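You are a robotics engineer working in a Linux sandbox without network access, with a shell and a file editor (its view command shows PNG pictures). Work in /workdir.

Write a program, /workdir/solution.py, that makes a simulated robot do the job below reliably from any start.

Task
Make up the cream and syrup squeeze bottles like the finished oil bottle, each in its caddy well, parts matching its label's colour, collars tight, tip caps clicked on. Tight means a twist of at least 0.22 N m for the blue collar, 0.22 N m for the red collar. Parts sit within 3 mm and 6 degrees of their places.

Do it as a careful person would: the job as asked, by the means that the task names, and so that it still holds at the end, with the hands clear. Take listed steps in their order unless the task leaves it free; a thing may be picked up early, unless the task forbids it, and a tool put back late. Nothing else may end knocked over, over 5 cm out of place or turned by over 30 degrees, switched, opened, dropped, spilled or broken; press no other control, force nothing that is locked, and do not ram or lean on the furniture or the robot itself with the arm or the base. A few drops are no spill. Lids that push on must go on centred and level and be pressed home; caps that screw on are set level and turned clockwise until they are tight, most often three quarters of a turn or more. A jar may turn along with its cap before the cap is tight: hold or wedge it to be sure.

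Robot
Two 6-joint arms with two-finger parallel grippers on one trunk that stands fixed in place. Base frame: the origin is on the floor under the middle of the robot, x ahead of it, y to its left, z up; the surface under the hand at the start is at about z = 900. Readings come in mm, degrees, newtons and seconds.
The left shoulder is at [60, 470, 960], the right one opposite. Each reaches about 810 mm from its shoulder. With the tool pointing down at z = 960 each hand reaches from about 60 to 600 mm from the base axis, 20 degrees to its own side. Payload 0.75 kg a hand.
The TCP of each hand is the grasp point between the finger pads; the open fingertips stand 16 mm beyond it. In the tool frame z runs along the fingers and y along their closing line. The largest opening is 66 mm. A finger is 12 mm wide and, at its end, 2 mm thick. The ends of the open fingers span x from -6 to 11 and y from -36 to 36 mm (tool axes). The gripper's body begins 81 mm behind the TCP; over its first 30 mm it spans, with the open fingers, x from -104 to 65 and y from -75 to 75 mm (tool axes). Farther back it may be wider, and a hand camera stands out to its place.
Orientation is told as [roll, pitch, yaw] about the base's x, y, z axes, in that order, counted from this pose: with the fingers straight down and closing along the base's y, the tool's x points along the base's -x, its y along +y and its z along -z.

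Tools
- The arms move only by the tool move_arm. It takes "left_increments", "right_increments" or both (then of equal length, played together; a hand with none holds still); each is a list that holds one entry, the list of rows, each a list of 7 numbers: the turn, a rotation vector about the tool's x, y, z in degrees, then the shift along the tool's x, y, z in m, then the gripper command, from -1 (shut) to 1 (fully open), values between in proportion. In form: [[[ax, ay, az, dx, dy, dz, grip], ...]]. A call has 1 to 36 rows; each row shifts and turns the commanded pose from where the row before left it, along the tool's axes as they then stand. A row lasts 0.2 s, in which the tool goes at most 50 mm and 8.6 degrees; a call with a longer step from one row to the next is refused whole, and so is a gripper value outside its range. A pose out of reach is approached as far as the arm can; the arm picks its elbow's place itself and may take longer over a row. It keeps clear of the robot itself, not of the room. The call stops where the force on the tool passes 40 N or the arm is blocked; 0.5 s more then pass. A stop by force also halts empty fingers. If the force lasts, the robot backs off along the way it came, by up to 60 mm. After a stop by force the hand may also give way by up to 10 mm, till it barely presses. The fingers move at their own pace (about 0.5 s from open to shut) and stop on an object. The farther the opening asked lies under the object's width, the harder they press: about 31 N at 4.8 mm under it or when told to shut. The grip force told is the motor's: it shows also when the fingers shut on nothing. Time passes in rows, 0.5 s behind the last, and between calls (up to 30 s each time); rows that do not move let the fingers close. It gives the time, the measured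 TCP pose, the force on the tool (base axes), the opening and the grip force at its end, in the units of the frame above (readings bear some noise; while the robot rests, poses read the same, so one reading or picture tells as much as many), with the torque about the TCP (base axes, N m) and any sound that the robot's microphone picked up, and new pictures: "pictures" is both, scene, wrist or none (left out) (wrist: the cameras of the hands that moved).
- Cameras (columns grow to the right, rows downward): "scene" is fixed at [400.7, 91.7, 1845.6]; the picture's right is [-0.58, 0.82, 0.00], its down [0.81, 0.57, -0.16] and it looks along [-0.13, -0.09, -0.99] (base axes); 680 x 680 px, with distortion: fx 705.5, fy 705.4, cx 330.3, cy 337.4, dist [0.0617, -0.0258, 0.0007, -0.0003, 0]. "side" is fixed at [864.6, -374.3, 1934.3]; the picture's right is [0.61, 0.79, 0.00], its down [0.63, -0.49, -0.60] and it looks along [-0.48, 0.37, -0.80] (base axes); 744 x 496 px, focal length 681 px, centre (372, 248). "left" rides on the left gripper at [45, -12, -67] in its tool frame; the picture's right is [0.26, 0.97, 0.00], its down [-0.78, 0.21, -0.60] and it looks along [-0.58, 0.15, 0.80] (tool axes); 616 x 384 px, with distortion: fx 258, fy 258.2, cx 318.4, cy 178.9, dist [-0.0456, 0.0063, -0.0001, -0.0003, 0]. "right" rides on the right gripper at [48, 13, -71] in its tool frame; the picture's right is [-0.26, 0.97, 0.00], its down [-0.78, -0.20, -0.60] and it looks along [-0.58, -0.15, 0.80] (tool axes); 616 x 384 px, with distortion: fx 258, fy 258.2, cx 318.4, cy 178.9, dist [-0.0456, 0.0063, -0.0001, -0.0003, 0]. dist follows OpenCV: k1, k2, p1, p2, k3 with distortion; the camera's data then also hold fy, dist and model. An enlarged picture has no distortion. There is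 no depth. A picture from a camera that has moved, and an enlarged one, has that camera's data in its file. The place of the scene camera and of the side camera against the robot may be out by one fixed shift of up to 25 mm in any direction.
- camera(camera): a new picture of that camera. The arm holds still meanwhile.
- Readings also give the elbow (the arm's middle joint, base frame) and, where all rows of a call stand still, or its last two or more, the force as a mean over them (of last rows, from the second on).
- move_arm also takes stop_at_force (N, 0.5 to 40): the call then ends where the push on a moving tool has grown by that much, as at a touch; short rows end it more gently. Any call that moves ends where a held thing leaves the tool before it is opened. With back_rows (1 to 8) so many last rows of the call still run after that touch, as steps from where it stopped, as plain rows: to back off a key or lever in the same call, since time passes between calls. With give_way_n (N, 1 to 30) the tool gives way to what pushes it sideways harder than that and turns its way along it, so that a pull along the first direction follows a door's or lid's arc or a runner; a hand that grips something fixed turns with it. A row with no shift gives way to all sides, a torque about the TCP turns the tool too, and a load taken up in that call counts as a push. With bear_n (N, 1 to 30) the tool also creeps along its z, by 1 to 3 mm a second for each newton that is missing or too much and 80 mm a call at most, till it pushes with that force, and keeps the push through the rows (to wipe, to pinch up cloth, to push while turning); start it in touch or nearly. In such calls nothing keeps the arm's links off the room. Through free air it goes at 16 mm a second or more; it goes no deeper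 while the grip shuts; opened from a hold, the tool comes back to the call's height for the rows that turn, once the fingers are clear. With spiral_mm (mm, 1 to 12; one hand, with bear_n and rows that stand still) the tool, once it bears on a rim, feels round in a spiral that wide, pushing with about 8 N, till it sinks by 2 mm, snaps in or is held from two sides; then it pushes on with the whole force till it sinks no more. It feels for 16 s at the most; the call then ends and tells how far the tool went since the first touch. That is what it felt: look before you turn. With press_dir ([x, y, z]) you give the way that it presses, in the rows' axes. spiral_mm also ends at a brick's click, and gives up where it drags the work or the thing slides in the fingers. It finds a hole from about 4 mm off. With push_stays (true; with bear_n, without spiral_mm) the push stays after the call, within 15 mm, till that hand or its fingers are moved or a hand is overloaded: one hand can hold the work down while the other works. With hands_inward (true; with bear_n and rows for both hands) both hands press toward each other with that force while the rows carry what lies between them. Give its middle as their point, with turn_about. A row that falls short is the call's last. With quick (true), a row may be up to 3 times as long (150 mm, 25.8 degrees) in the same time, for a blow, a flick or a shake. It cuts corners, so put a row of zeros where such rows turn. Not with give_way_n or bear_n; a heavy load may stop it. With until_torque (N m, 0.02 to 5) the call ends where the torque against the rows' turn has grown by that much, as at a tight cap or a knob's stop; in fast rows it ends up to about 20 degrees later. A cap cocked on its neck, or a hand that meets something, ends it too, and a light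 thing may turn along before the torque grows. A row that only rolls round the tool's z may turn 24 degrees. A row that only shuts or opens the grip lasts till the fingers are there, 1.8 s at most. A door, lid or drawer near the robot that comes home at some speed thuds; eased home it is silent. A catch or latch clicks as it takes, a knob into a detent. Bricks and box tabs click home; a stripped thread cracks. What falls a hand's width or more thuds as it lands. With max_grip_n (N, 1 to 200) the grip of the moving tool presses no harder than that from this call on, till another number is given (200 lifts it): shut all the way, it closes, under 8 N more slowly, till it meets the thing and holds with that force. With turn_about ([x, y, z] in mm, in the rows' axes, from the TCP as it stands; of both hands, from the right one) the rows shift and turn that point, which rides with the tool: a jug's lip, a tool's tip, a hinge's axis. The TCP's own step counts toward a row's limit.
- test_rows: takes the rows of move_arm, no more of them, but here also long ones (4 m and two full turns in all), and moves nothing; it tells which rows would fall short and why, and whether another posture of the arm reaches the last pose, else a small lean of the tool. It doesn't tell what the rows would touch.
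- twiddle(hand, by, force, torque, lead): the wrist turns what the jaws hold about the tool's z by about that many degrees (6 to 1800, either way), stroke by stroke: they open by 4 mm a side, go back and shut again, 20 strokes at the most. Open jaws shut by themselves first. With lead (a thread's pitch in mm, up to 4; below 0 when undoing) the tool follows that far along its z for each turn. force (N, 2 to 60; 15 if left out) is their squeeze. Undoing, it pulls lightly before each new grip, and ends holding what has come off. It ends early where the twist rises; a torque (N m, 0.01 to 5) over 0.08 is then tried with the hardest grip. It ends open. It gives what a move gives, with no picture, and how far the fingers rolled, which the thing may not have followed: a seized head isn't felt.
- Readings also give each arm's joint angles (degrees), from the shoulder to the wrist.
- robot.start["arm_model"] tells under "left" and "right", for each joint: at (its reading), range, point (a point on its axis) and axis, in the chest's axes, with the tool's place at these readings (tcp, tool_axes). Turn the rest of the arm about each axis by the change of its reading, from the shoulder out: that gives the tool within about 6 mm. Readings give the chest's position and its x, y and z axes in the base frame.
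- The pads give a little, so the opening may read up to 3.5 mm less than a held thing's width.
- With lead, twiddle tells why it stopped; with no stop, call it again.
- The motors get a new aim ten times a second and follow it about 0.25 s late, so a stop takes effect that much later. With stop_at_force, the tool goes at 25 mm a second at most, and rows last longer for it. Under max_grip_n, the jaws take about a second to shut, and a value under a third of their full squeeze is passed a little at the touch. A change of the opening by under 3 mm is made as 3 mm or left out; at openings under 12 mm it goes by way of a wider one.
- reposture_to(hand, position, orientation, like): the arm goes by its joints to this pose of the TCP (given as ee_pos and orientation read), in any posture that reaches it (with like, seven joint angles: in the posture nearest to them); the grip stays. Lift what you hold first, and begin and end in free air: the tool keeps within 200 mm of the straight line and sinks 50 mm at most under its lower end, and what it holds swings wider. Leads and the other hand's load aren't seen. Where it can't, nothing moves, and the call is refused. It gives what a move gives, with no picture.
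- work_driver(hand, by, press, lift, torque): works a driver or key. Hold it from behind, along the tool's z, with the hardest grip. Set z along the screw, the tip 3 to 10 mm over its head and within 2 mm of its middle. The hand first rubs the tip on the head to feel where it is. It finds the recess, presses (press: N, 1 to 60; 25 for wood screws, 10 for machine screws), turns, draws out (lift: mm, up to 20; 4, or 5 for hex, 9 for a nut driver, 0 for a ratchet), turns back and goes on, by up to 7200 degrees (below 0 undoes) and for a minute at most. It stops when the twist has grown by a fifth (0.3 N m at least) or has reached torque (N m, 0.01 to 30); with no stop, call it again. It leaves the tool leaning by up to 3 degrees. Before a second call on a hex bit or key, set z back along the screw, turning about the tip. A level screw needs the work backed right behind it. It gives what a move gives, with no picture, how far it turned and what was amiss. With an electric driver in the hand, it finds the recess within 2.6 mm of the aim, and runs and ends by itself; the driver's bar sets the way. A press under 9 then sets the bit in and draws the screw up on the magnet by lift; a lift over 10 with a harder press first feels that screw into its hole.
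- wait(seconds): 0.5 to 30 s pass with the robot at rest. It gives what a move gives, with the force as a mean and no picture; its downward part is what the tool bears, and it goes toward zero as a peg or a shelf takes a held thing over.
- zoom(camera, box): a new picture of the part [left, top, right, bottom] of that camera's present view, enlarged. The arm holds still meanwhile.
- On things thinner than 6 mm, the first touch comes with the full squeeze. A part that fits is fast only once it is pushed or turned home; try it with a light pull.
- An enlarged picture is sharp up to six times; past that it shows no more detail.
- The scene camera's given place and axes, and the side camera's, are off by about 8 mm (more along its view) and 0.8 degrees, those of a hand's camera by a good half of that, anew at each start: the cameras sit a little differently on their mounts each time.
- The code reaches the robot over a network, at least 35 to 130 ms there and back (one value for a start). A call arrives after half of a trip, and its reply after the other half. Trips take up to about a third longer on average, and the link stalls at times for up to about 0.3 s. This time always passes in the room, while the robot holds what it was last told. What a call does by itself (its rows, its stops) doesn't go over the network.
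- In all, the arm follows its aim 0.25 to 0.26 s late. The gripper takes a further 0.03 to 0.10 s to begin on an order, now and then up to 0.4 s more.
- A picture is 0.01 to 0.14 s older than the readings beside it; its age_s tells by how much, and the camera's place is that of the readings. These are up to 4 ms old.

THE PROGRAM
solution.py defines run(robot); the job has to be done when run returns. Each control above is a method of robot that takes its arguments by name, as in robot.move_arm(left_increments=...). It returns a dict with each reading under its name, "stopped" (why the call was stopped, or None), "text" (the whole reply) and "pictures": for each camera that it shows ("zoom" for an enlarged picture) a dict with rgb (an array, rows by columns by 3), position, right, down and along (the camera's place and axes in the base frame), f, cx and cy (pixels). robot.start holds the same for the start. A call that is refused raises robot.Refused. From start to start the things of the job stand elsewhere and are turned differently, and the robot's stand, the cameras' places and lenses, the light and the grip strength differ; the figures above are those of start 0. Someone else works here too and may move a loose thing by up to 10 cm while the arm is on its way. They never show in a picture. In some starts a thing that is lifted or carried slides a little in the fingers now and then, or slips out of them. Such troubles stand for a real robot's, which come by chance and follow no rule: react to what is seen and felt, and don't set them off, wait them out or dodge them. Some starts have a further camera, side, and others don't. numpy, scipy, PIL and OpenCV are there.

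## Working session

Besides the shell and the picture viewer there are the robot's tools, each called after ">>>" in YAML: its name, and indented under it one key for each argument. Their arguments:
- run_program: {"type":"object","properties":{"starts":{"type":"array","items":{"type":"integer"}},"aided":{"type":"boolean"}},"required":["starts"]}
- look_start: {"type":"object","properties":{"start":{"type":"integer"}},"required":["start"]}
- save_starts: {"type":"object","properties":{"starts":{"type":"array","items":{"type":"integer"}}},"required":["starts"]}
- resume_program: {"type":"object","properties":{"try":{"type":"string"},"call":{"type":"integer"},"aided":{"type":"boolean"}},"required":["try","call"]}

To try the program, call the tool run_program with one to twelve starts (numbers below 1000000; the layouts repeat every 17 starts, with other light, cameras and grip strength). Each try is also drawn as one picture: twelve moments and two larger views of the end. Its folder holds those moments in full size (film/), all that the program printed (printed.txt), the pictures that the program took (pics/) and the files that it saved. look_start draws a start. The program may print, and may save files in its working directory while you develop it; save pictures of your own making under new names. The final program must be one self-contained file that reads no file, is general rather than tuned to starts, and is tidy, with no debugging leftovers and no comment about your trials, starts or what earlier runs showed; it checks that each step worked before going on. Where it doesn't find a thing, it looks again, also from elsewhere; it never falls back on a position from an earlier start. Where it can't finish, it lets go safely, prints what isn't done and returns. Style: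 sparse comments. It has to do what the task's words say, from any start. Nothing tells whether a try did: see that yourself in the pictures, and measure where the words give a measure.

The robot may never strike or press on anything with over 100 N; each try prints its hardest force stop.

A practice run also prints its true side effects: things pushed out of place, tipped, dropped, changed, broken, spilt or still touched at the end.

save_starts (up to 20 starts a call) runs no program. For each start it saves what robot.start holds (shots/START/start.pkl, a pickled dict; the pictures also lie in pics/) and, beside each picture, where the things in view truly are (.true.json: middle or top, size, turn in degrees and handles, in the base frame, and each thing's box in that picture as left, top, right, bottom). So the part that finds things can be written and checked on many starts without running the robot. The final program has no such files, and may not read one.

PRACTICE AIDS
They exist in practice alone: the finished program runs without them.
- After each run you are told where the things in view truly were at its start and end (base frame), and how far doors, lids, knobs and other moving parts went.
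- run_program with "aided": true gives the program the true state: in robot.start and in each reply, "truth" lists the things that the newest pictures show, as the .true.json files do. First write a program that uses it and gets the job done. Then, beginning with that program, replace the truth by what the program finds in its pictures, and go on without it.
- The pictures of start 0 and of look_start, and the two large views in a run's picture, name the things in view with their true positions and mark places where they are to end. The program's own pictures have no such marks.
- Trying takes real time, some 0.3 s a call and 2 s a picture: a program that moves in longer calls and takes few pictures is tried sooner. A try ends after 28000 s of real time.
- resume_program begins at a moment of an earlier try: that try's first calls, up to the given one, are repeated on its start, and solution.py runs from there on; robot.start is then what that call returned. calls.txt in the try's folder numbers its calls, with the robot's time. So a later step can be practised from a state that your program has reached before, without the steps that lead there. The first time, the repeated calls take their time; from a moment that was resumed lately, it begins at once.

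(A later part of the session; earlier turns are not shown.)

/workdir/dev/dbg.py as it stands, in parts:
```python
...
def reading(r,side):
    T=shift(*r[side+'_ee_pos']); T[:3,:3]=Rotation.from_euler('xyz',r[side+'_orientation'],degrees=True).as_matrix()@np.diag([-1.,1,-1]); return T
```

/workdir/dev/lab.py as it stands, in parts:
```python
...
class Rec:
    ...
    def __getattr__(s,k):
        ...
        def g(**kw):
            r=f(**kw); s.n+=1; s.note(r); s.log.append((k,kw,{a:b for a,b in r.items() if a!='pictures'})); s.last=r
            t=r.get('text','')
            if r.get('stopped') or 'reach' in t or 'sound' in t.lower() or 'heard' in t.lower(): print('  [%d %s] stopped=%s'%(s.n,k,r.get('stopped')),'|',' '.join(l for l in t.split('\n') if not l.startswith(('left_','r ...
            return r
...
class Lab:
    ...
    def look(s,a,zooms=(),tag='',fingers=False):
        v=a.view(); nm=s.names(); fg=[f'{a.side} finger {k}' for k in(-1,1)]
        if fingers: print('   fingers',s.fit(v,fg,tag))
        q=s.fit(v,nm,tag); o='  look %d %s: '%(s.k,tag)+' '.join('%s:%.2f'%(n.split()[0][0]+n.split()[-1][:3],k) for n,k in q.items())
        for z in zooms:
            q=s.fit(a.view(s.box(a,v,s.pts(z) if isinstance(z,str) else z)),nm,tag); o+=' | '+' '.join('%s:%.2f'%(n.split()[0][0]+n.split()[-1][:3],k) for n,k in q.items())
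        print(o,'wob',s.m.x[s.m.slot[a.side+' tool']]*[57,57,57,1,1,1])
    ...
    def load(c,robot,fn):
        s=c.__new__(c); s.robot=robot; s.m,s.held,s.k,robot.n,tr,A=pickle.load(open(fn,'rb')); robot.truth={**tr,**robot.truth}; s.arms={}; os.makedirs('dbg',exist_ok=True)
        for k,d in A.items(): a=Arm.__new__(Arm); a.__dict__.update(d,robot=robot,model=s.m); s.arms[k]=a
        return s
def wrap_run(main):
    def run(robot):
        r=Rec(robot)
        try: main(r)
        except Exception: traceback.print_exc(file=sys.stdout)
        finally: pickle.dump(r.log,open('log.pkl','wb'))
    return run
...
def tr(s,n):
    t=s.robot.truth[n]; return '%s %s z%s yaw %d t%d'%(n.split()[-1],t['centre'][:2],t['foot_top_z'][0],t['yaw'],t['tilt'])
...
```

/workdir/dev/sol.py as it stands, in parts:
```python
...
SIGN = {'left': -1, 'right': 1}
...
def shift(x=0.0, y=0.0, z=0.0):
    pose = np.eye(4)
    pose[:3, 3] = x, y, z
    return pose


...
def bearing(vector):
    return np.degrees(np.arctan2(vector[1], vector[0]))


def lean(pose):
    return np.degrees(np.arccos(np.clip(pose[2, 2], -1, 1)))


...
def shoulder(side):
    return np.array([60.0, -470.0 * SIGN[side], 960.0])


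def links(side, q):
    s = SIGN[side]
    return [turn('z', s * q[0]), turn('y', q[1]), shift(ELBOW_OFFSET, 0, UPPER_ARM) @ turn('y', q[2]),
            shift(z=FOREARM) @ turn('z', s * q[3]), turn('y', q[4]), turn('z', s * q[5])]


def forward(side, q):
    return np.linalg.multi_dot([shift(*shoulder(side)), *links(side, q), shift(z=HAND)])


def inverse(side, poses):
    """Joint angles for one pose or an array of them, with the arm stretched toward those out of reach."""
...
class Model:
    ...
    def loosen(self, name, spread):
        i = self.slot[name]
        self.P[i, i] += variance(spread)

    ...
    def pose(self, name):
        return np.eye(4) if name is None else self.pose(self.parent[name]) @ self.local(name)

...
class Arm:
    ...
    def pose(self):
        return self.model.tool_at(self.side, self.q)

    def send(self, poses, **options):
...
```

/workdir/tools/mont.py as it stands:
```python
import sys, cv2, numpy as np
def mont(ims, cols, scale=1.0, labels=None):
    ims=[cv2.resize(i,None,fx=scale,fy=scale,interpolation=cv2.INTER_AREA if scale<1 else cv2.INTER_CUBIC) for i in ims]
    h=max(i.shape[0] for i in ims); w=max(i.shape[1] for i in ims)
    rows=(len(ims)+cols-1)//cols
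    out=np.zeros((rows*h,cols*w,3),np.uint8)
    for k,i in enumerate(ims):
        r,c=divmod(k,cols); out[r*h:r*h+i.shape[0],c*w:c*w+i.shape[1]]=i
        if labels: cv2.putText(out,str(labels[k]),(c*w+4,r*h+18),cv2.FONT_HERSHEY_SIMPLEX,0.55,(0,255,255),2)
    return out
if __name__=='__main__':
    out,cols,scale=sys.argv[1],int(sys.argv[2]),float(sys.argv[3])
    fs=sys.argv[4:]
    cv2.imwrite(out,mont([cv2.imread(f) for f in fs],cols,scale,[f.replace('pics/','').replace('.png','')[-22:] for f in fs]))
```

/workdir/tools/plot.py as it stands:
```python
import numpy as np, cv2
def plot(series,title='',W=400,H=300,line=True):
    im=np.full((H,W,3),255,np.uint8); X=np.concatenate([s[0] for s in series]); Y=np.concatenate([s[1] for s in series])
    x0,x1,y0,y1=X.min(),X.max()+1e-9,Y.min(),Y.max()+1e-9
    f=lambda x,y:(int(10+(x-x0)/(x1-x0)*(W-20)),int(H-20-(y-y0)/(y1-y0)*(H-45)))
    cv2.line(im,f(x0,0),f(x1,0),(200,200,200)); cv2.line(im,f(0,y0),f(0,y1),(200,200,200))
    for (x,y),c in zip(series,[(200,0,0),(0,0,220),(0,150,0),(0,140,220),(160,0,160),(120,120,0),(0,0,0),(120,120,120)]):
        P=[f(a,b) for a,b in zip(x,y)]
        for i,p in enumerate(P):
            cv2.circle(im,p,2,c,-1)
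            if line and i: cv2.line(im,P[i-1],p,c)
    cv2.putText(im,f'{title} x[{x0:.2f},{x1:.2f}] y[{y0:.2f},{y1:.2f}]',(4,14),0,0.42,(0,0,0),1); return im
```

View /workdir/view/a.png

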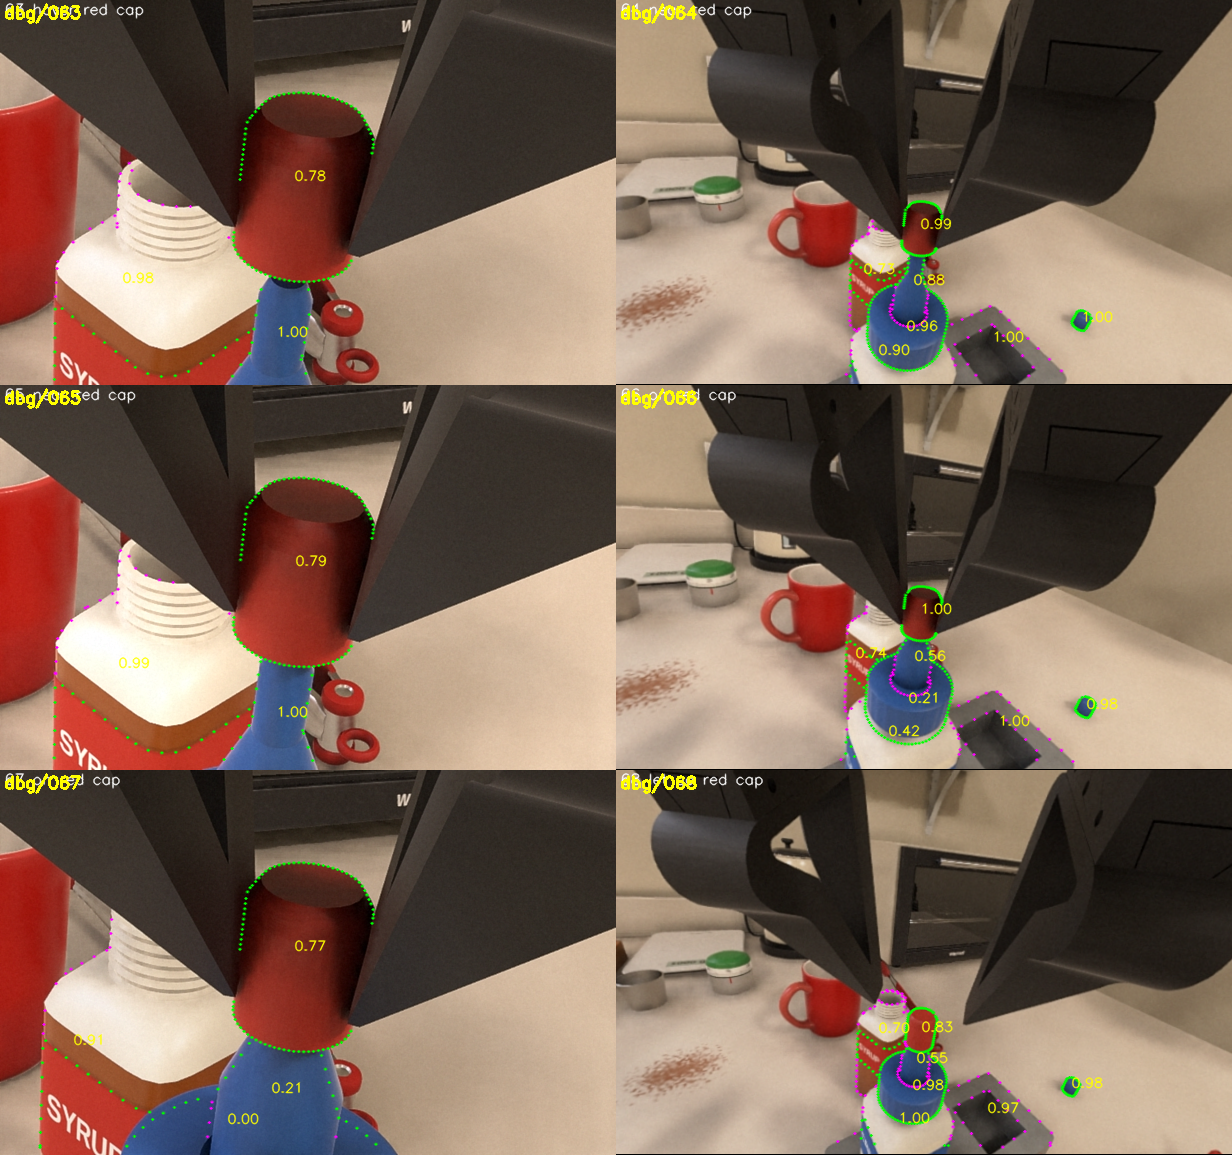

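```bash
cd /workdir/dev; cat > t4.py <<'E'
from dbg import *
from scipy.optimize import least_squares
from plot import plot
def J(side,q):
    T=shift(*shoulder(side)); tip=forward(side,q)[:3,3]; cols=[]
    for k,l in enumerate(links(side,q)):
        T=T@l; ax=T[:3,1] if k in(1,2,4) else SIGN[side]*T[:3,2]; cols.append(np.r_[np.cross(ax,tip-T[:3,3])/1000,ax])
    return np.array(cols).T
if __name__=='__main__':
    st=pickle.load(open('/workdir/shots/0/start.pkl','rb')); side='left'
    ld=lambda r:pickle.load(open(f'/workdir/runs/{r}/log.pkl','rb'))
    L=ld('007_start0')+ld('008_start0')+ld('009_start0')[:207-122]+ld('010_start0'); D=[]; T=np.eye(4)
    for k,kw,r in L:
        if side+'_increments' not in kw: continue
        for row in kw[side+'_increments'][0]:
            S=shift(*np.array(row[3:6])*1000); S[:3,:3]=Rotation.from_rotvec(row[:3],degrees=True).as_matrix(); T=T@S
        q=inverse(side,reading(r,side)); D.append((T,q,J(side,q).T@np.r_[r[side+'_ft_force'],r[side+'_wrist_torque']]))
    TT=np.array([d[0] for d in D]); Q=np.array([d[1] for d in D]); tau=np.array([d[2] for d in D]); ok=Q[:,2]>30
    W=np.array([(forward(side,q)[:3,3]-100*forward(side,q)[:3,2]-shoulder(side)) for q in Q]); reach=np.hypot(W[:,0],W[:,1])/100-4
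    def lag(x):
        T0=reading(st,side).copy(); T0[:3,3]+=x[:3]; T0[:3,:3]=Rotation.from_rotvec(x[3:6],degrees=True).as_matrix()@T0[:3,:3]; return Q-inverse(side,T0@TT),T0
    def f(x): return ((lag(x)[0]-tau*x[6:12]-x[12:18]*[0,1,1,0,1,0]-reach[:,None]*x[18:24]*[0,1,1,0,0,0])[ok]/[.05,.05,.05,.1,.1,.1]).ravel()
    r=least_squares(f,np.r_[np.zeros(6),np.ones(6),np.zeros(12)],loss='cauchy'); x=r.x; T0=lag(x)[1]
    print('init off',x[:6],T0[:3,3],Rotation.from_matrix(T0[:3,:3]@np.diag([-1,1,-1])).as_euler('xyz',degrees=True)); print('deg/Nm',x[6:12].round(3),'bias',x[12:18],x[18:24]); print('res',np.median(abs(r.fun.reshape(-1,6)),0)*[.05,.05,.05,.1,.1,.1])
    cv2.imwrite('/workdir/view/a.png',mont([plot([(tau[ok,j],lag(x)[0][ok,j])],'q%d'%(j+1),line=False) for j in range(6)],3))
E
python3 t4.py
```

```text
init off [-1.33  0.38  7.47 -0.77 -0.3   0.08] [ 257.47  131.68 1132.47] [-0.27 -0.1  -0.02]
deg/Nm [ 0.13  0.56  0.16  0.31 -0.12  3.85] bias [-15.59   0.48   0.72  -1.47  -0.39  -0.  ] [-0.    0.2  -0.07  0.    0.    0.  ]
res [0.08 0.94 0.18 0.17 0.16 0.23]
```

View /workdir/view/a.png

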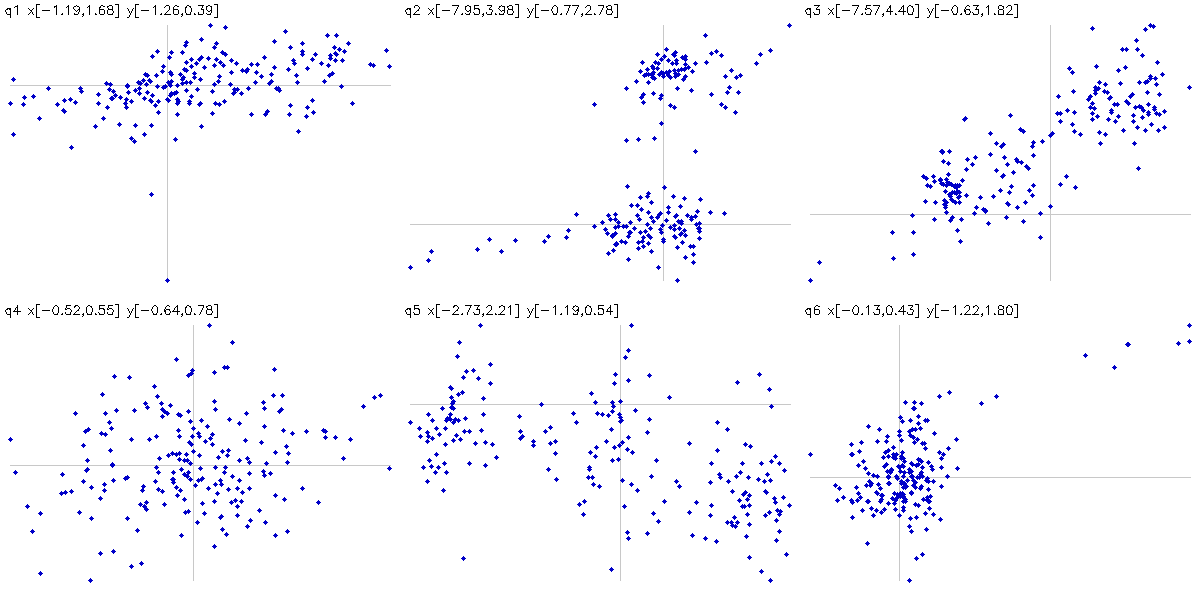

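```bash
cd /workdir/dev; cat > t5.py <<'E'
from t4 import *
st=pickle.load(open('/workdir/shots/0/start.pkl','rb')); side='left'
ld=lambda r:pickle.load(open(f'/workdir/runs/{r}/log.pkl','rb'))
L=ld('007_start0')+ld('008_start0')+ld('009_start0')[:207-122]+ld('010_start0'); T=reading(st,side)
for i,(k,kw,r) in enumerate(L):
    if side+'_increments' not in kw: continue
    for row in kw[side+'_increments'][0]:
        S=shift(*np.array(row[3:6])*1000); S[:3,:3]=Rotation.from_rotvec(row[:3],degrees=True).as_matrix(); T=T@S
    q=inverse(side,reading(r,side))
    if 42<=i<=49 or 266<=i<=278: print(i,'lag',q-inverse(side,T),'tau',J(side,q).T@np.r_[r[side+'_ft_force'],r[side+'_wrist_torque']],'F',np.array(r[side+'_ft_force']),np.array(r[side+'_wrist_torque']))
E
python3 t5.py
```

```text
42 lag [ 0.08 -0.39 -0.43  0.83  0.63 -0.13] tau [ 0.02 -0.82 -0.8  -0.01 -0.06  0.07] F [ 0.4 -0.8  2.2] [0.08 0.22 0.13]
43 lag [ 0.11 -0.28 -0.53  0.88  0.59 -0.36] tau [ 0.18 -0.5  -0.31  0.09  0.11  0.  ] F [-0.4 -0.3  1.5] [0.1  0.23 0.06]
44 lag [ 0.1  -0.47 -0.09  0.65  0.17 -0.03] tau [-0.2  -0.69 -0.68 -0.08  0.03  0.06] F [ 0.7 -0.5  2. ] [0.13 0.22 0.15]
45 lag [ 0.07 -0.65 -0.05  0.57  0.04 -0.2 ] tau [ 0.53 -1.9  -1.37  0.04 -0.09  0.05] F [-1.  -0.8  4.4] [0.04 0.27 0.08]
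46 lag [ 0.05 -0.77 -0.37  0.46  0.41 -0.22] tau [ 0.51 -2.97 -2.19 -0.31 -0.08 -0.04] F [-0.8 -1.   7. ] [0.26 0.26 0.11]
47 lag [ 0.12 -0.9  -0.68  0.38  0.74 -0.35] tau [ 1.19 -4.64 -2.94 -0.3   0.07  0.  ] F [-3.4 -0.8 10.5] [0.33 0.25 0.21]
48 lag [ 0.22 -1.06 -0.91  0.32  0.96 -0.41] tau [ 1.68 -7.26 -4.31 -0.5   0.14  0.04] F [-5.9  0.  15.8] [0.33 0.19 0.25]
266 lag [-0.1   1.54 -0.4   0.3   0.45  0.21] tau [-0.24 -0.   -3.15 -0.01 -2.18  0.01] F [ 9.2 -7.7  3.8] [0.22 0.18 0.01]
267 lag [-0.09  1.56 -0.6   0.31  0.63  0.2 ] tau [-0.43 -0.32 -3.07 -0.06 -1.99  0.03] F [ 8.5 -6.6  4.1] [0.21 0.2  0.03]
268 lag [-0.11  1.53 -0.62  0.33  0.59  0.14] tau [ 0.07 -0.36 -3.14  0.09 -2.03  0.01] F [ 7.9 -7.4  4.1] [0.21 0.15 0.02]
269 lag [-0.06  1.42 -0.45  0.21  0.52  0.21] tau [-0.43 -0.85 -3.62 -0.1  -2.2  -0.02] F [ 8.8 -6.8  5.1] [0.22 0.13 0.  ]
270 lag [-0.11  1.33 -0.61  0.3   0.48  0.01] tau [ 0.04 -1.16 -3.64  0.09 -2.04 -0.03] F [ 7.6 -6.9  5.6] [ 0.23  0.18 -0.03]
271 lag [-0.16  1.1  -0.57  0.46  0.38 -0.28] tau [-0.12 -2.16 -4.34  0.05 -2.19 -0.04] F [ 7.4 -6.3  7.4] [ 0.2   0.13 -0.03]
272 lag [-0.08 -0.96 -0.72  0.37  0.22 -0.13] tau [-0.4  -5.07 -4.32 -0.02 -0.96 -0.03] F [ 1.2  0.1 11.2] [ 0.25  0.21 -0.03]
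273 lag [-0.09 -0.94 -0.96  0.39  0.15 -0.18] tau [-0.29 -5.82 -4.93  0.07 -1.13  0.01] F [ 1.  -0.1 12.7] [0.23 0.22 0.  ]
274 lag [-0.12 -1.09 -0.99  0.43 -0.06 -0.28] tau [-0.42 -7.35 -7.27  0.1  -2.26  0.01] F [ 4.1 -2.6 16.8] [0.24 0.2  0.01]
275 lag [-0.13 -1.19 -1.16  0.38 -0.   -0.2 ] tau [-0.12 -7.95 -7.57  0.15 -2.28 -0.05] F [ 3.2 -2.5 17.7] [ 0.24  0.13 -0.02]
278 lag [-0.09 -0.63  0.02  0.41 -0.15 -0.16] tau [-0.15 -1.48 -1.43 -0.04 -0.35 -0.01] F [ 0.9 -0.4  3.6] [0.15 0.1  0.  ]
```

```bash
cd /workdir; sed -i "s/if r.get('stopped') or 'reach' in t or 'sound' in t.lower() or 'heard' in t.lower():/if r.get('stopped') or (k=='move_arm' and 'pictures' not in kw and any(l and not l.startswith(('left','right','chest','time_s','truth')) for l in t.split('\\\\n'))) or 'click' in t or 'thud' in t or 'crack' in t:/" dev/lab.py; grep -n "thud" dev/lab.py | cut -c1-250; cat > solution.py <<'E'
import sys; sys.path.insert(0,'/workdir/dev')
from lab import *
def main(robot):
    L=Lab.load(robot,'/workdir/runs/010_start0/s9.pkl'); m=L.m; a=L.arms['left']; B='blue bottle'
    rad=bearing(m.pose(B)[:3,3]-shoulder('left')); n='red cap'
    L.place(a,B,151.8,rad,18,(19,17,15),(11,7,3,1))
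    base=a.pose()[:3,3]; cmd=a.command.copy(); off=np.zeros(3)
    for k in range(16):
        off[2]-=2; off[:2]+=0.8*(base-a.pose()[:3,3])[:2]
        a.send([shift(*off)@cmd]); print(k,off,a.pose()[:3,3]-base,a.reply['left_ft_force'])
        if k%4==3: m.loosen(n,(1,1,0,.5,.3,1)); m.loosen(B,(1,1,0,.3,.3,0)); L.look(a,[n]); R=inv(m.pose(B))@m.pose(n); print('   rel',R[:3,3],'lean %.1f'%lean(R),L.tr(n),L.tr(B))
    for k in range(12):
        off[2]+=4; off[:2]+=0.8*(base-a.pose()[:3,3])[:2]
        a.send([shift(*off)@cmd],pictures='wrist'); print(k,off,a.pose()[:3,3]-base,a.reply['left_ft_force'],L.tr(n),L.tr(B))
run=wrap_run(main)
E
```

```text
13:            if r.get('stopped') or (k=='move_arm' and 'pictures' not in kw and any(l and not l.startswith(('left','right','chest','time_s','truth')) for l in t.split('\n'))) or 'click' in t or 'thud' in t or 'crack' in t: print('  [%d %s] stopped=
```

>>> resume_program:
  try: "010_start0"
  call: 255
  aided: true

```text
start 0: the program ran to its end; ended at 347 s after 51 calls; force stops 0; side effects: syrup tip is still touched; picture: runs/011_start0/film.png
truly, at the start (base frame, mm): stone caddy middle [427.0, 89.0, 918.0], turned -88.0 degrees; cream squeeze bottle middle [511.0, 235.0, 962.0], turned -95.0 degrees; blue nozzle middle [326.0, 41.0, 925.0], turned -17.0 degrees; syrup squeeze bottle middle [525.0, 105.0, 962.0], turned 109.0 degrees; red nozzle middle [312.0, -114.0, 925.0], turned 118.0 degrees; blue collar middle [383.0, 305.0, 908.0], turned -10.0 degrees; blue tip cap middle [427.0, -110.0, 909.0], turned 159.0 degrees; red collar middle [330.0, -53.0, 908.0], turned -76.0 degrees; red tip cap middle [319.0, 187.0, 909.0], turned -82.0 degrees; finished oil bottle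 middle [465.0, 342.0, 985.0], turned -96.0 degrees; top baking cabinet drawer middle [477.0, -170.0, 779.0], slid to 0.0 (shut 0.0, open 475.0); mug middle [660.0, 140.0, 947.0], turned 110.0 degrees
truly, at the end (base frame, mm): stone caddy middle [427.0, 89.0, 918.0], turned -89.0 degrees; cream squeeze bottle middle [426.0, 138.0, 982.0], turned -89.0 degrees; blue nozzle middle [427.0, 137.0, 1060.0], turned -1.0 degrees; syrup squeeze bottle middle [525.0, 105.0, 962.0], turned 109.0 degrees; red nozzle middle [312.0, -114.0, 925.0], turned 118.0 degrees; blue collar middle [426.0, 138.0, 1041.0], turned -3.0 degrees; blue tip cap middle [427.0, -110.0, 909.0], turned 159.0 degrees; red collar middle [330.0, -53.0, 908.0], turned -76.0 degrees; red tip cap middle [427.0, 137.0, 1081.0], turned -66.0 degrees; finished oil bottle middle [465.0, 342.0, 985.0], turned -96.0 degrees; mug middle [660.0, 140.0, 947.0], turned 110.0 degrees; tongs middle [686.0, 30.0, 915.0], turned 0.0 degrees; steel vanilla cup middle [615.0, 482.0, 953.0], turned -90.0 degrees; dial middle [825.0, 255.0, 948.0], turned to 0.0 degrees (shut 0.0, open 355.0); top baking cabinet drawer middle [477.0, -170.0, 779.0], slid to 0.0 (shut 0.0, open 475.0)
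truly, parts that move: top baking cabinet drawer slides from 0 (shut) to 475 (open) mm: 0 at the start, 0 to 0 on the way, 0 at the end; dial turns from 0 (shut) to 355 (open) degrees: 0 at the start, 0 to 0 on the way, 0 at the end
2] [2.8, -3.3, 23.5]
  look 72 : ccad:1.00 bbot:0.88 bnoz:0.80 rbot:0.74 bcol:0.95 bcap:1.00 rcap:1.00 | bnoz:1.00 rbot:0.89 bcol:1.00 rcap:0.82 wob [-0.01 -0.05 -0.06  0.09 -0.22 -0.05]
   rel [ -0.11   0.11 151.79] lean 3.1 cap [427.0, 136.0] z1060.0 yaw -72 t0 bottle [427.0, 137.0] z908.0 yaw -90 t0
12 [ -2.26   2.09 -26.  ] [ 0.05 -0.47 -5.52] [3.7, -2.6, 24.0]
13 [ -2.3    2.47 -28.  ] [-0.09 -0.32 -5.83] [4.1, -3.8, 25.0]
14 [ -2.22   2.73 -30.  ] [-0.22 -0.16 -7.51] [3.6, -3.4, 26.9]
15 [ -2.05   2.85 -32.  ] [-0.08 -0.31 -7.66] [4.4, -3.2, 27.4]
  look 74 : ccad:1.00 bbot:0.76 bnoz:1.00 rbot:0.79 bcol:0.91 bcap:0.96 rcap:0.98 | bnoz:1.00 rbot:0.85 bcol:1.00 rcap:0.79 wob [-0.02  0.   -0.06  0.15 -0.35 -0.14]
   rel [ -0.21  -0.   151.85] lean 3.7 cap [427.0, 136.0] z1060.0 yaw -67 t0 bottle [427.0, 137.0] z908.0 yaw -90 t0
0 [ -1.83   3.14 -28.  ] [-0.57  0.05 -7.64] [-2.0, 1.3, 16.5] cap [427.0, 136.0] z1060.0 yaw -67 t0 bottle [427.0, 137.0] z908.0 yaw -90 t0
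1 [ -1.38   3.09 -24.  ] [-0.97  0.28 -7.22] [-5.2, 2.5, 9.9] cap [426.0, 137.0] z1060.0 yaw -67 t0 bottle [426.0, 137.0] z908.0 yaw -90 t0
2 [ -0.6    2.87 -20.  ] [-0.59  0.06 -7.19] [-5.5, 2.6, 8.4] cap [427.0, 137.0] z1060.0 yaw -67 t1 bottle [427.0, 137.0] z908.0 yaw -90 t0
3 [ -0.13   2.82 -16.  ] [-0.59 -0.01 -7.07] [-4.7, 2.8, 6.7] cap [427.0, 137.0] z1060.0 yaw -67 t1 bottle [426.0, 137.0] z908.0 yaw -90 t0
4 [  0.34   2.83 -12.  ] [-0.5   0.4  -6.94] [-4.5, 2.6, 2.9] cap [427.0, 137.0] z1060.0 yaw -67 t1 bottle [426.0, 137.0] z908.0 yaw -90 t0
5 [ 0.74  2.51 -8.  ] [-0.32  0.6  -6.82] [-7.3, 3.8, -0.1] cap [427.0, 137.0] z1060.0 yaw -67 t1 bottle [427.0, 137.0] z908.0 yaw -90 t0
6 [ 0.99  2.03 -4.  ] [-0.53  0.9  -6.59] [-6.0, 4.6, -2.4] cap [427.0, 138.0] z1060.0 yaw -67 t1 bottle [426.0, 138.0] z908.0 yaw -89 t0
7 [1.42 1.3  0.  ] [ 0.05  0.59 -6.66] [-7.7, 6.5, -5.3] cap [427.0, 137.0] z1060.0 yaw -67 t1 bottle [427.0, 138.0] z908.0 yaw -89 t0
8 [1.38 0.83 4.  ] [ 0.62  0.46 -5.73] [-8.5, 7.0, -7.2] cap [428.0, 137.0] z1061.0 yaw -66 t1 bottle [426.0, 138.0] z909.0 yaw -89 t1
9 [0.88 0.46 8.  ] [ 0.1   0.8  -3.27] [-7.3, 5.4, -7.9] cap [427.0, 137.0] z1063.0 yaw -66 t1 bottle [426.0, 138.0] z911.0 yaw -89 t1
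10 [ 0.8  -0.18 12.  ] [0.36 0.32 1.32] [-7.6, 7.0, -8.0] cap [428.0, 137.0] z1068.0 yaw -66 t1 bottle [426.0, 138.0] z916.0 yaw -89 t1
11 [ 0.52 -0.44 16.  ] [-0.06  0.77  4.83] [-7.7, 6.0, -8.1] cap [427.0, 137.0] z1071.0 yaw -66 t1 bottle [426.0, 138.0] z919.0 yaw -89 t1
```

```bash
cd /workdir; cut -c1-150 runs/011_start0/printed.txt | grep -v look | sed -n 10,34p
```

```text
   z1 miss [ 0.23 -0.03 -4.16] 0.21 w 13.8 F [ 0.1 -0.2  4.5] lead [ 0.06  0.52 -0.2  -0.34  0.16 -0.01] [0 1 1 1 0 1]
    red cap est [ 426.32  137.01 1064.25] yaw -76.7 lean 0.3 | true [427.0, 137.0, 1073.0] [1064.0, 1082.0] -73.0 1
   rel [ -0.11   0.11 156.14] lean 0.5
0 [ 0.  0. -2.] [ 0.54 -0.35 -2.81] [-0.1, 0.0, 4.0]
1 [-0.43  0.28 -4.  ] [ 1.48 -1.02 -3.61] [3.3, -3.1, 12.0]
2 [-1.61  1.09 -6.  ] [ 0.75 -0.47 -3.91] [4.4, -5.1, 14.1]
3 [-2.21  1.47 -8.  ] [ 0.43 -0.2  -4.01] [4.8, -4.0, 14.3]
   rel [ -0.16   0.09 152.88] lean 2.0 cap [427.0, 136.0] z1061.0 yaw -73 t0 bottle [426.0, 137.0] z908.0 yaw -91 t0
4 [ -2.42   1.71 -10.  ] [ 0.05 -0.13 -4.09] [4.7, -4.4, 15.7]
5 [ -2.45   1.81 -12.  ] [-0.09 -0.17 -4.2 ] [4.9, -4.2, 15.9]
6 [ -2.38   1.95 -14.  ] [-0.23 -0.12 -4.34] [4.7, -4.8, 17.5]
  [280 move_arm] stopped=None | left joints allow a turn about the tool's z of: [170.0, -170.0] heard: snap
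7 [ -2.2    2.04 -16.  ] [-0.26 -0.08 -4.6 ] [4.3, -3.0, 18.3]
   rel [ -0.24   0.26 152.21] lean 3.0 cap [427.0, 137.0] z1060.0 yaw -73 t1 bottle [426.0, 137.0] z908.0 yaw -90 t0
8 [ -2.09   2.08 -18.  ] [-0.16  0.24 -5.18] [1.8, -2.4, 17.1]
9 [ -1.97   1.89 -20.  ] [ 0.21 -0.1  -5.29] [2.8, -1.8, 19.9]
10 [ -2.14   1.96 -22.  ] [ 0.17 -0.05 -5.4 ] [3.4, -2.1, 21.5]
11 [ -2.27   2.   -24.  ] [ 0.23 -0.1  -5.52] [2.8, -3.3, 23.5]
   rel [ -0.11   0.11 151.79] lean 3.1 cap [427.0, 136.0] z1060.0 yaw -72 t0 bottle [427.0, 137.0] z908.0 yaw -90 t0
12 [ -2.26   2.09 -26.  ] [ 0.05 -0.47 -5.52] [3.7, -2.6, 24.0]
13 [ -2.3    2.47 -28.  ] [-0.09 -0.32 -5.83] [4.1, -3.8, 25.0]
14 [ -2.22   2.73 -30.  ] [-0.22 -0.16 -7.51] [3.6, -3.4, 26.9]
15 [ -2.05   2.85 -32.  ] [-0.08 -0.31 -7.66] [4.4, -3.2, 27.4]
   rel [ -0.21  -0.   151.85] lean 3.7 cap [427.0, 136.0] z1060.0 yaw -67 t0 bottle [427.0, 137.0] z908.0 yaw -90 t0
0 [ -1.83   3.14 -28.  ] [-0.57  0.05 -7.64] [-2.0, 1.3, 16.5] cap [427.0, 136.0] z1060.0 yaw -67 t0 bottle [427.0, 137.0] z908.0 yaw -90 t0
```

```bash
cd /workdir; ls; ls parts dev tools runs; wc -l parts/* dev/*.py; cat build.sh; cat parts/a_geometry.py
```

```text
build.sh
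dev
parts
pics
runs
shots
solution.py
start0
tools
view
dev:
G.json
G0.json
__pycache__
arm.pkl
base.py
coll.py
dbg.py
g1.py
g2.py
g3.py
g4.py
g5.py
g6.py
g7.py
g8.py
geo.py
lab.py
lag.npy
res.pkl
sol.py
st.pkl
st0.pkl
t1.py
t2.py
t3.py
t4.py
t5.py

parts:
a_geometry.py
b_model.py
c_vision.py
d_motion.py

runs:
002_start0
003_start0
004_start0
004_start12
004_start16
004_start3
005_start0
005_start12
005_start16
005_start3
006_start2
007_start0
008_start0
009_start0
010_start0
011_start0

tools:
__pycache__
boxpnp.py
lay.py
mont.py
plot.py
   144 parts/a_geometry.py
   132 parts/b_model.py
   229 parts/c_vision.py
   200 parts/d_motion.py
    67 dev/base.py
    26 dev/coll.py
    26 dev/dbg.py
    11 dev/g1.py
    87 dev/g2.py
    46 dev/g3.py
    18 dev/g4.py
    11 dev/g5.py
    33 dev/g6.py
     8 dev/g7.py
    32 dev/g8.py
    94 dev/geo.py
   106 dev/lab.py
   705 dev/sol.py
    19 dev/t1.py
    20 dev/t2.py
    21 dev/t3.py
    25 dev/t4.py
    10 dev/t5.py
  2070 total
#!/bin/sh
cd /workdir && cat parts/[a-z]_*.py > dev/sol.py
"""Makes up the cream and syrup squeeze bottles in their caddy wells.

Units are mm, degrees and newtons; poses are 4 x 4 matrices. One Kalman filter holds the errors of
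the arms and cameras and the places of the things, and is corrected by their outlines in pictures.
"""
import itertools
from types import SimpleNamespace

import cv2
import numpy as np
from scipy.spatial.transform import Rotation

inv, norm = np.linalg.inv, np.linalg.norm

TABLE = 900.0
SIGN = {'left': -1, 'right': 1}
PLAIN, RED, BLUE, GREEN, DARK = range(5)


# ---------------------------------------------------------------- geometry

def shift(x=0.0, y=0.0, z=0.0):
    pose = np.eye(4)
    pose[:3, 3] = x, y, z
    return pose


def turn(axis, angle):
    i, j = {'x': (1, 2), 'y': (2, 0), 'z': (0, 1)}[axis]
    pose = np.eye(4)
    pose[i, i] = pose[j, j] = np.cos(np.radians(angle))
    pose[j, i] = np.sin(np.radians(angle))
    pose[i, j] = -pose[j, i]
    return pose


def carry(pose, points):
    return points @ pose[:3, :3].T + pose[:3, 3]


def wrap(angle, period=360.0):
    return (angle + period / 2) % period - period / 2


def bearing(vector):
    return np.degrees(np.arctan2(vector[1], vector[0]))


def lean(pose):
    return np.degrees(np.arccos(np.clip(pose[2, 2], -1, 1)))


def turn_between(a, b):
    return Rotation.from_matrix(a[:3, :3].T @ b[:3, :3]).as_rotvec(degrees=True)


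def on_table(x, y, yaw=0.0):
    return shift(x, y, TABLE) @ turn('z', yaw)


def ring(z, half_x, half_y=None, corner=None, x=0.0, y=0.0):
    """A rounded rectangle at height z; a circle if only half_x is given."""
    half_y, corner = half_y or half_x, corner or half_x
    angles = np.radians(np.add.outer(np.arange(4) * 90, np.linspace(0, 90, 11)).ravel())
    quadrants = np.repeat([[1, 1], [-1, 1], [-1, -1], [1, -1]], 11, axis=0)
    flat = quadrants * [half_x - corner, half_y - corner] + corner * np.c_[np.cos(angles), np.sin(angles)]
    return np.c_[flat + [x, y], np.full(len(flat), z)]


class Shape:
    """A stack of rings. Painted sections bear the thing's colour; marks are rims of holes in its top."""

    def __init__(self, levels, painted=None, creases=(), marks=()):
        self.rings = np.array([ring(*level) for level in levels])
        self.marks = [ring(*mark) for mark in marks]
        self.creases = list(creases)
        low, high = self.rings[:-1], self.rings[1:]
        normals = np.cross(np.roll(high, -1, 1) - low, high - np.roll(low, -1, 1))
        for j in range(1, normals.shape[1] + 1):
            j %= normals.shape[1]
            flat = norm(normals[:, j], axis=1) < 1e-6
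            normals[flat, j] = normals[flat, j - 1]
        self.normals = normals / norm(normals, axis=2, keepdims=True)
        self.offsets = (self.normals * low).sum(2)
        solid = np.flatnonzero(high[:, 0, 2] > low[:, 0, 2])
        ends = np.tile([[0, 0, -1.0], [0, 0, 1.0]], (len(solid), 1, 1))
        self.planes = np.concatenate([self.normals[solid], ends], axis=1)
        self.limits = np.c_[self.offsets[solid], -low[solid, 0, 2], high[solid, 0, 2]]
        self.painted = np.array([painted is None or k in painted for k in solid])
        points = self.rings.reshape(-1, 3)
        self.middle = (points.min(0) + points.max(0)) / 2
        self.radius = norm(points - self.middle, axis=1).max()
        self.height = points[:, 2].max()

    def edges(self, eye):
        """End points of the silhouette, crease and mark segments as seen from eye."""
        count = self.rings.shape[1]
        faces = np.vstack([np.full(count, eye[2] < self.rings[0, 0, 2]), self.normals @ eye > self.offsets,
                           np.full(count, eye[2] > self.height)])
        level = faces[1:] != faces[:-1]
        for k in self.creases:
            level[k] |= faces[k] | faces[k + 1]
        upright = faces[1:-1] != np.roll(faces[1:-1], 1, 1)
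        marks = self.marks if eye[2] > self.height else []
        starts = [self.rings[level], self.rings[:-1][upright]] + marks
        ends = [np.roll(self.rings, -1, 1)[level], self.rings[1:][upright]] + [np.roll(m, -1, 0) for m in marks]
        return np.concatenate(starts), np.concatenate(ends)

    def cast(self, eye, rays, grow):
        """Distance along each unit ray to the shape (inf for a miss), and whether paint is hit."""
        depth, paint = np.full(len(rays), np.inf), np.zeros(len(rays), bool)
        near = norm(np.cross(self.middle - eye, rays), axis=1) < self.radius + grow
        if near.any():
            slope = np.einsum('nj,kfj->nkf', rays[near], self.planes, optimize=True) + 1e-12
            reach = (self.limits + grow - self.planes @ eye) / slope
            enter = np.where(slope < 0, reach, -np.inf).max(2)
            leave = np.where(slope > 0, reach, np.inf).min(2)
            hits = np.where((enter < leave) & (leave > 0), enter, np.inf)
            depth[near], paint[near] = hits.min(1), self.painted[hits.argmin(1)]
        return depth, paint


def finger_shape(side, levels):
    return Shape([(z, (x1 - x0) / 2, (y1 - y0) / 2, 0.05, (x0 + x1) / 2, side * (y0 + y1) / 2)
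                  for z, x0, x1, y0, y1 in levels])


WELL_X, CADDY_TOP = 48.0, 35.5
BODY = [(0, 20.9, 20.9, 8.0), (2.9, 23.57, 23.57, 9.5), (51.6, 23.57, 23.57, 9.5), (87.4, 23.57, 23.57, 9.5),
        (97.3, 23.3, 23.3, 9.5), (101.9, 21.8, 21.8, 12.9), (108.8, 15.2), (108.8, 14.3)]
SHAPES = {
    'caddy': Shape([(1.8, 91.9, 41.9, 6), (CADDY_TOP, 91.9, 41.9, 6)], painted=(), creases=[1],
                   marks=[(CADDY_TOP, 24.37, 24.37, 0.3, x) for x in (-WELL_X, WELL_X)]),
    'bottle': Shape(BODY + [(123.9, 14.3)], painted=[2], creases=[2, 3], marks=[(123.9, 12.0)]),
    'nozzle': Shape([(0, 9.9), (8.6, 9.9), (8.6, 14.08), (10.8, 14.08), (10.8, 8), (25.1, 8), (36.7, 3.34),
                     (46.4, 3.33), (49.7, 2.2)]),
    'collar': Shape([(0, 19.24), (15, 19.24), (15.8, 17.8)], marks=[(15.8, 9.08)]),
    'cap': Shape([(0, 7.4), (15.5, 7.4), (17.8, 6)]),
    'oil': Shape(BODY + [(113.2, 14.3), (113.2, 19.24), (128.2, 19.24), (129, 17.8), (129, 8), (140, 8),
                         (151.8, 3.4), (151.8, 7.4), (167.3, 7.4), (169.6, 6)],
                 painted=[2, *range(8, 17)], creases=[2, 3]),
}
FINGER_TIP = [(-20, -14.48, 15.52, 3.49, 17.83), (16.1, -1.64, 8.22, -0.09, 1.99)]
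FINGER_ROOT = [(-81, -30, 28, 0, 34), (-50, -28, 28, 1, 32), (-19, -15, 17, 2.5, 18.5)]
```

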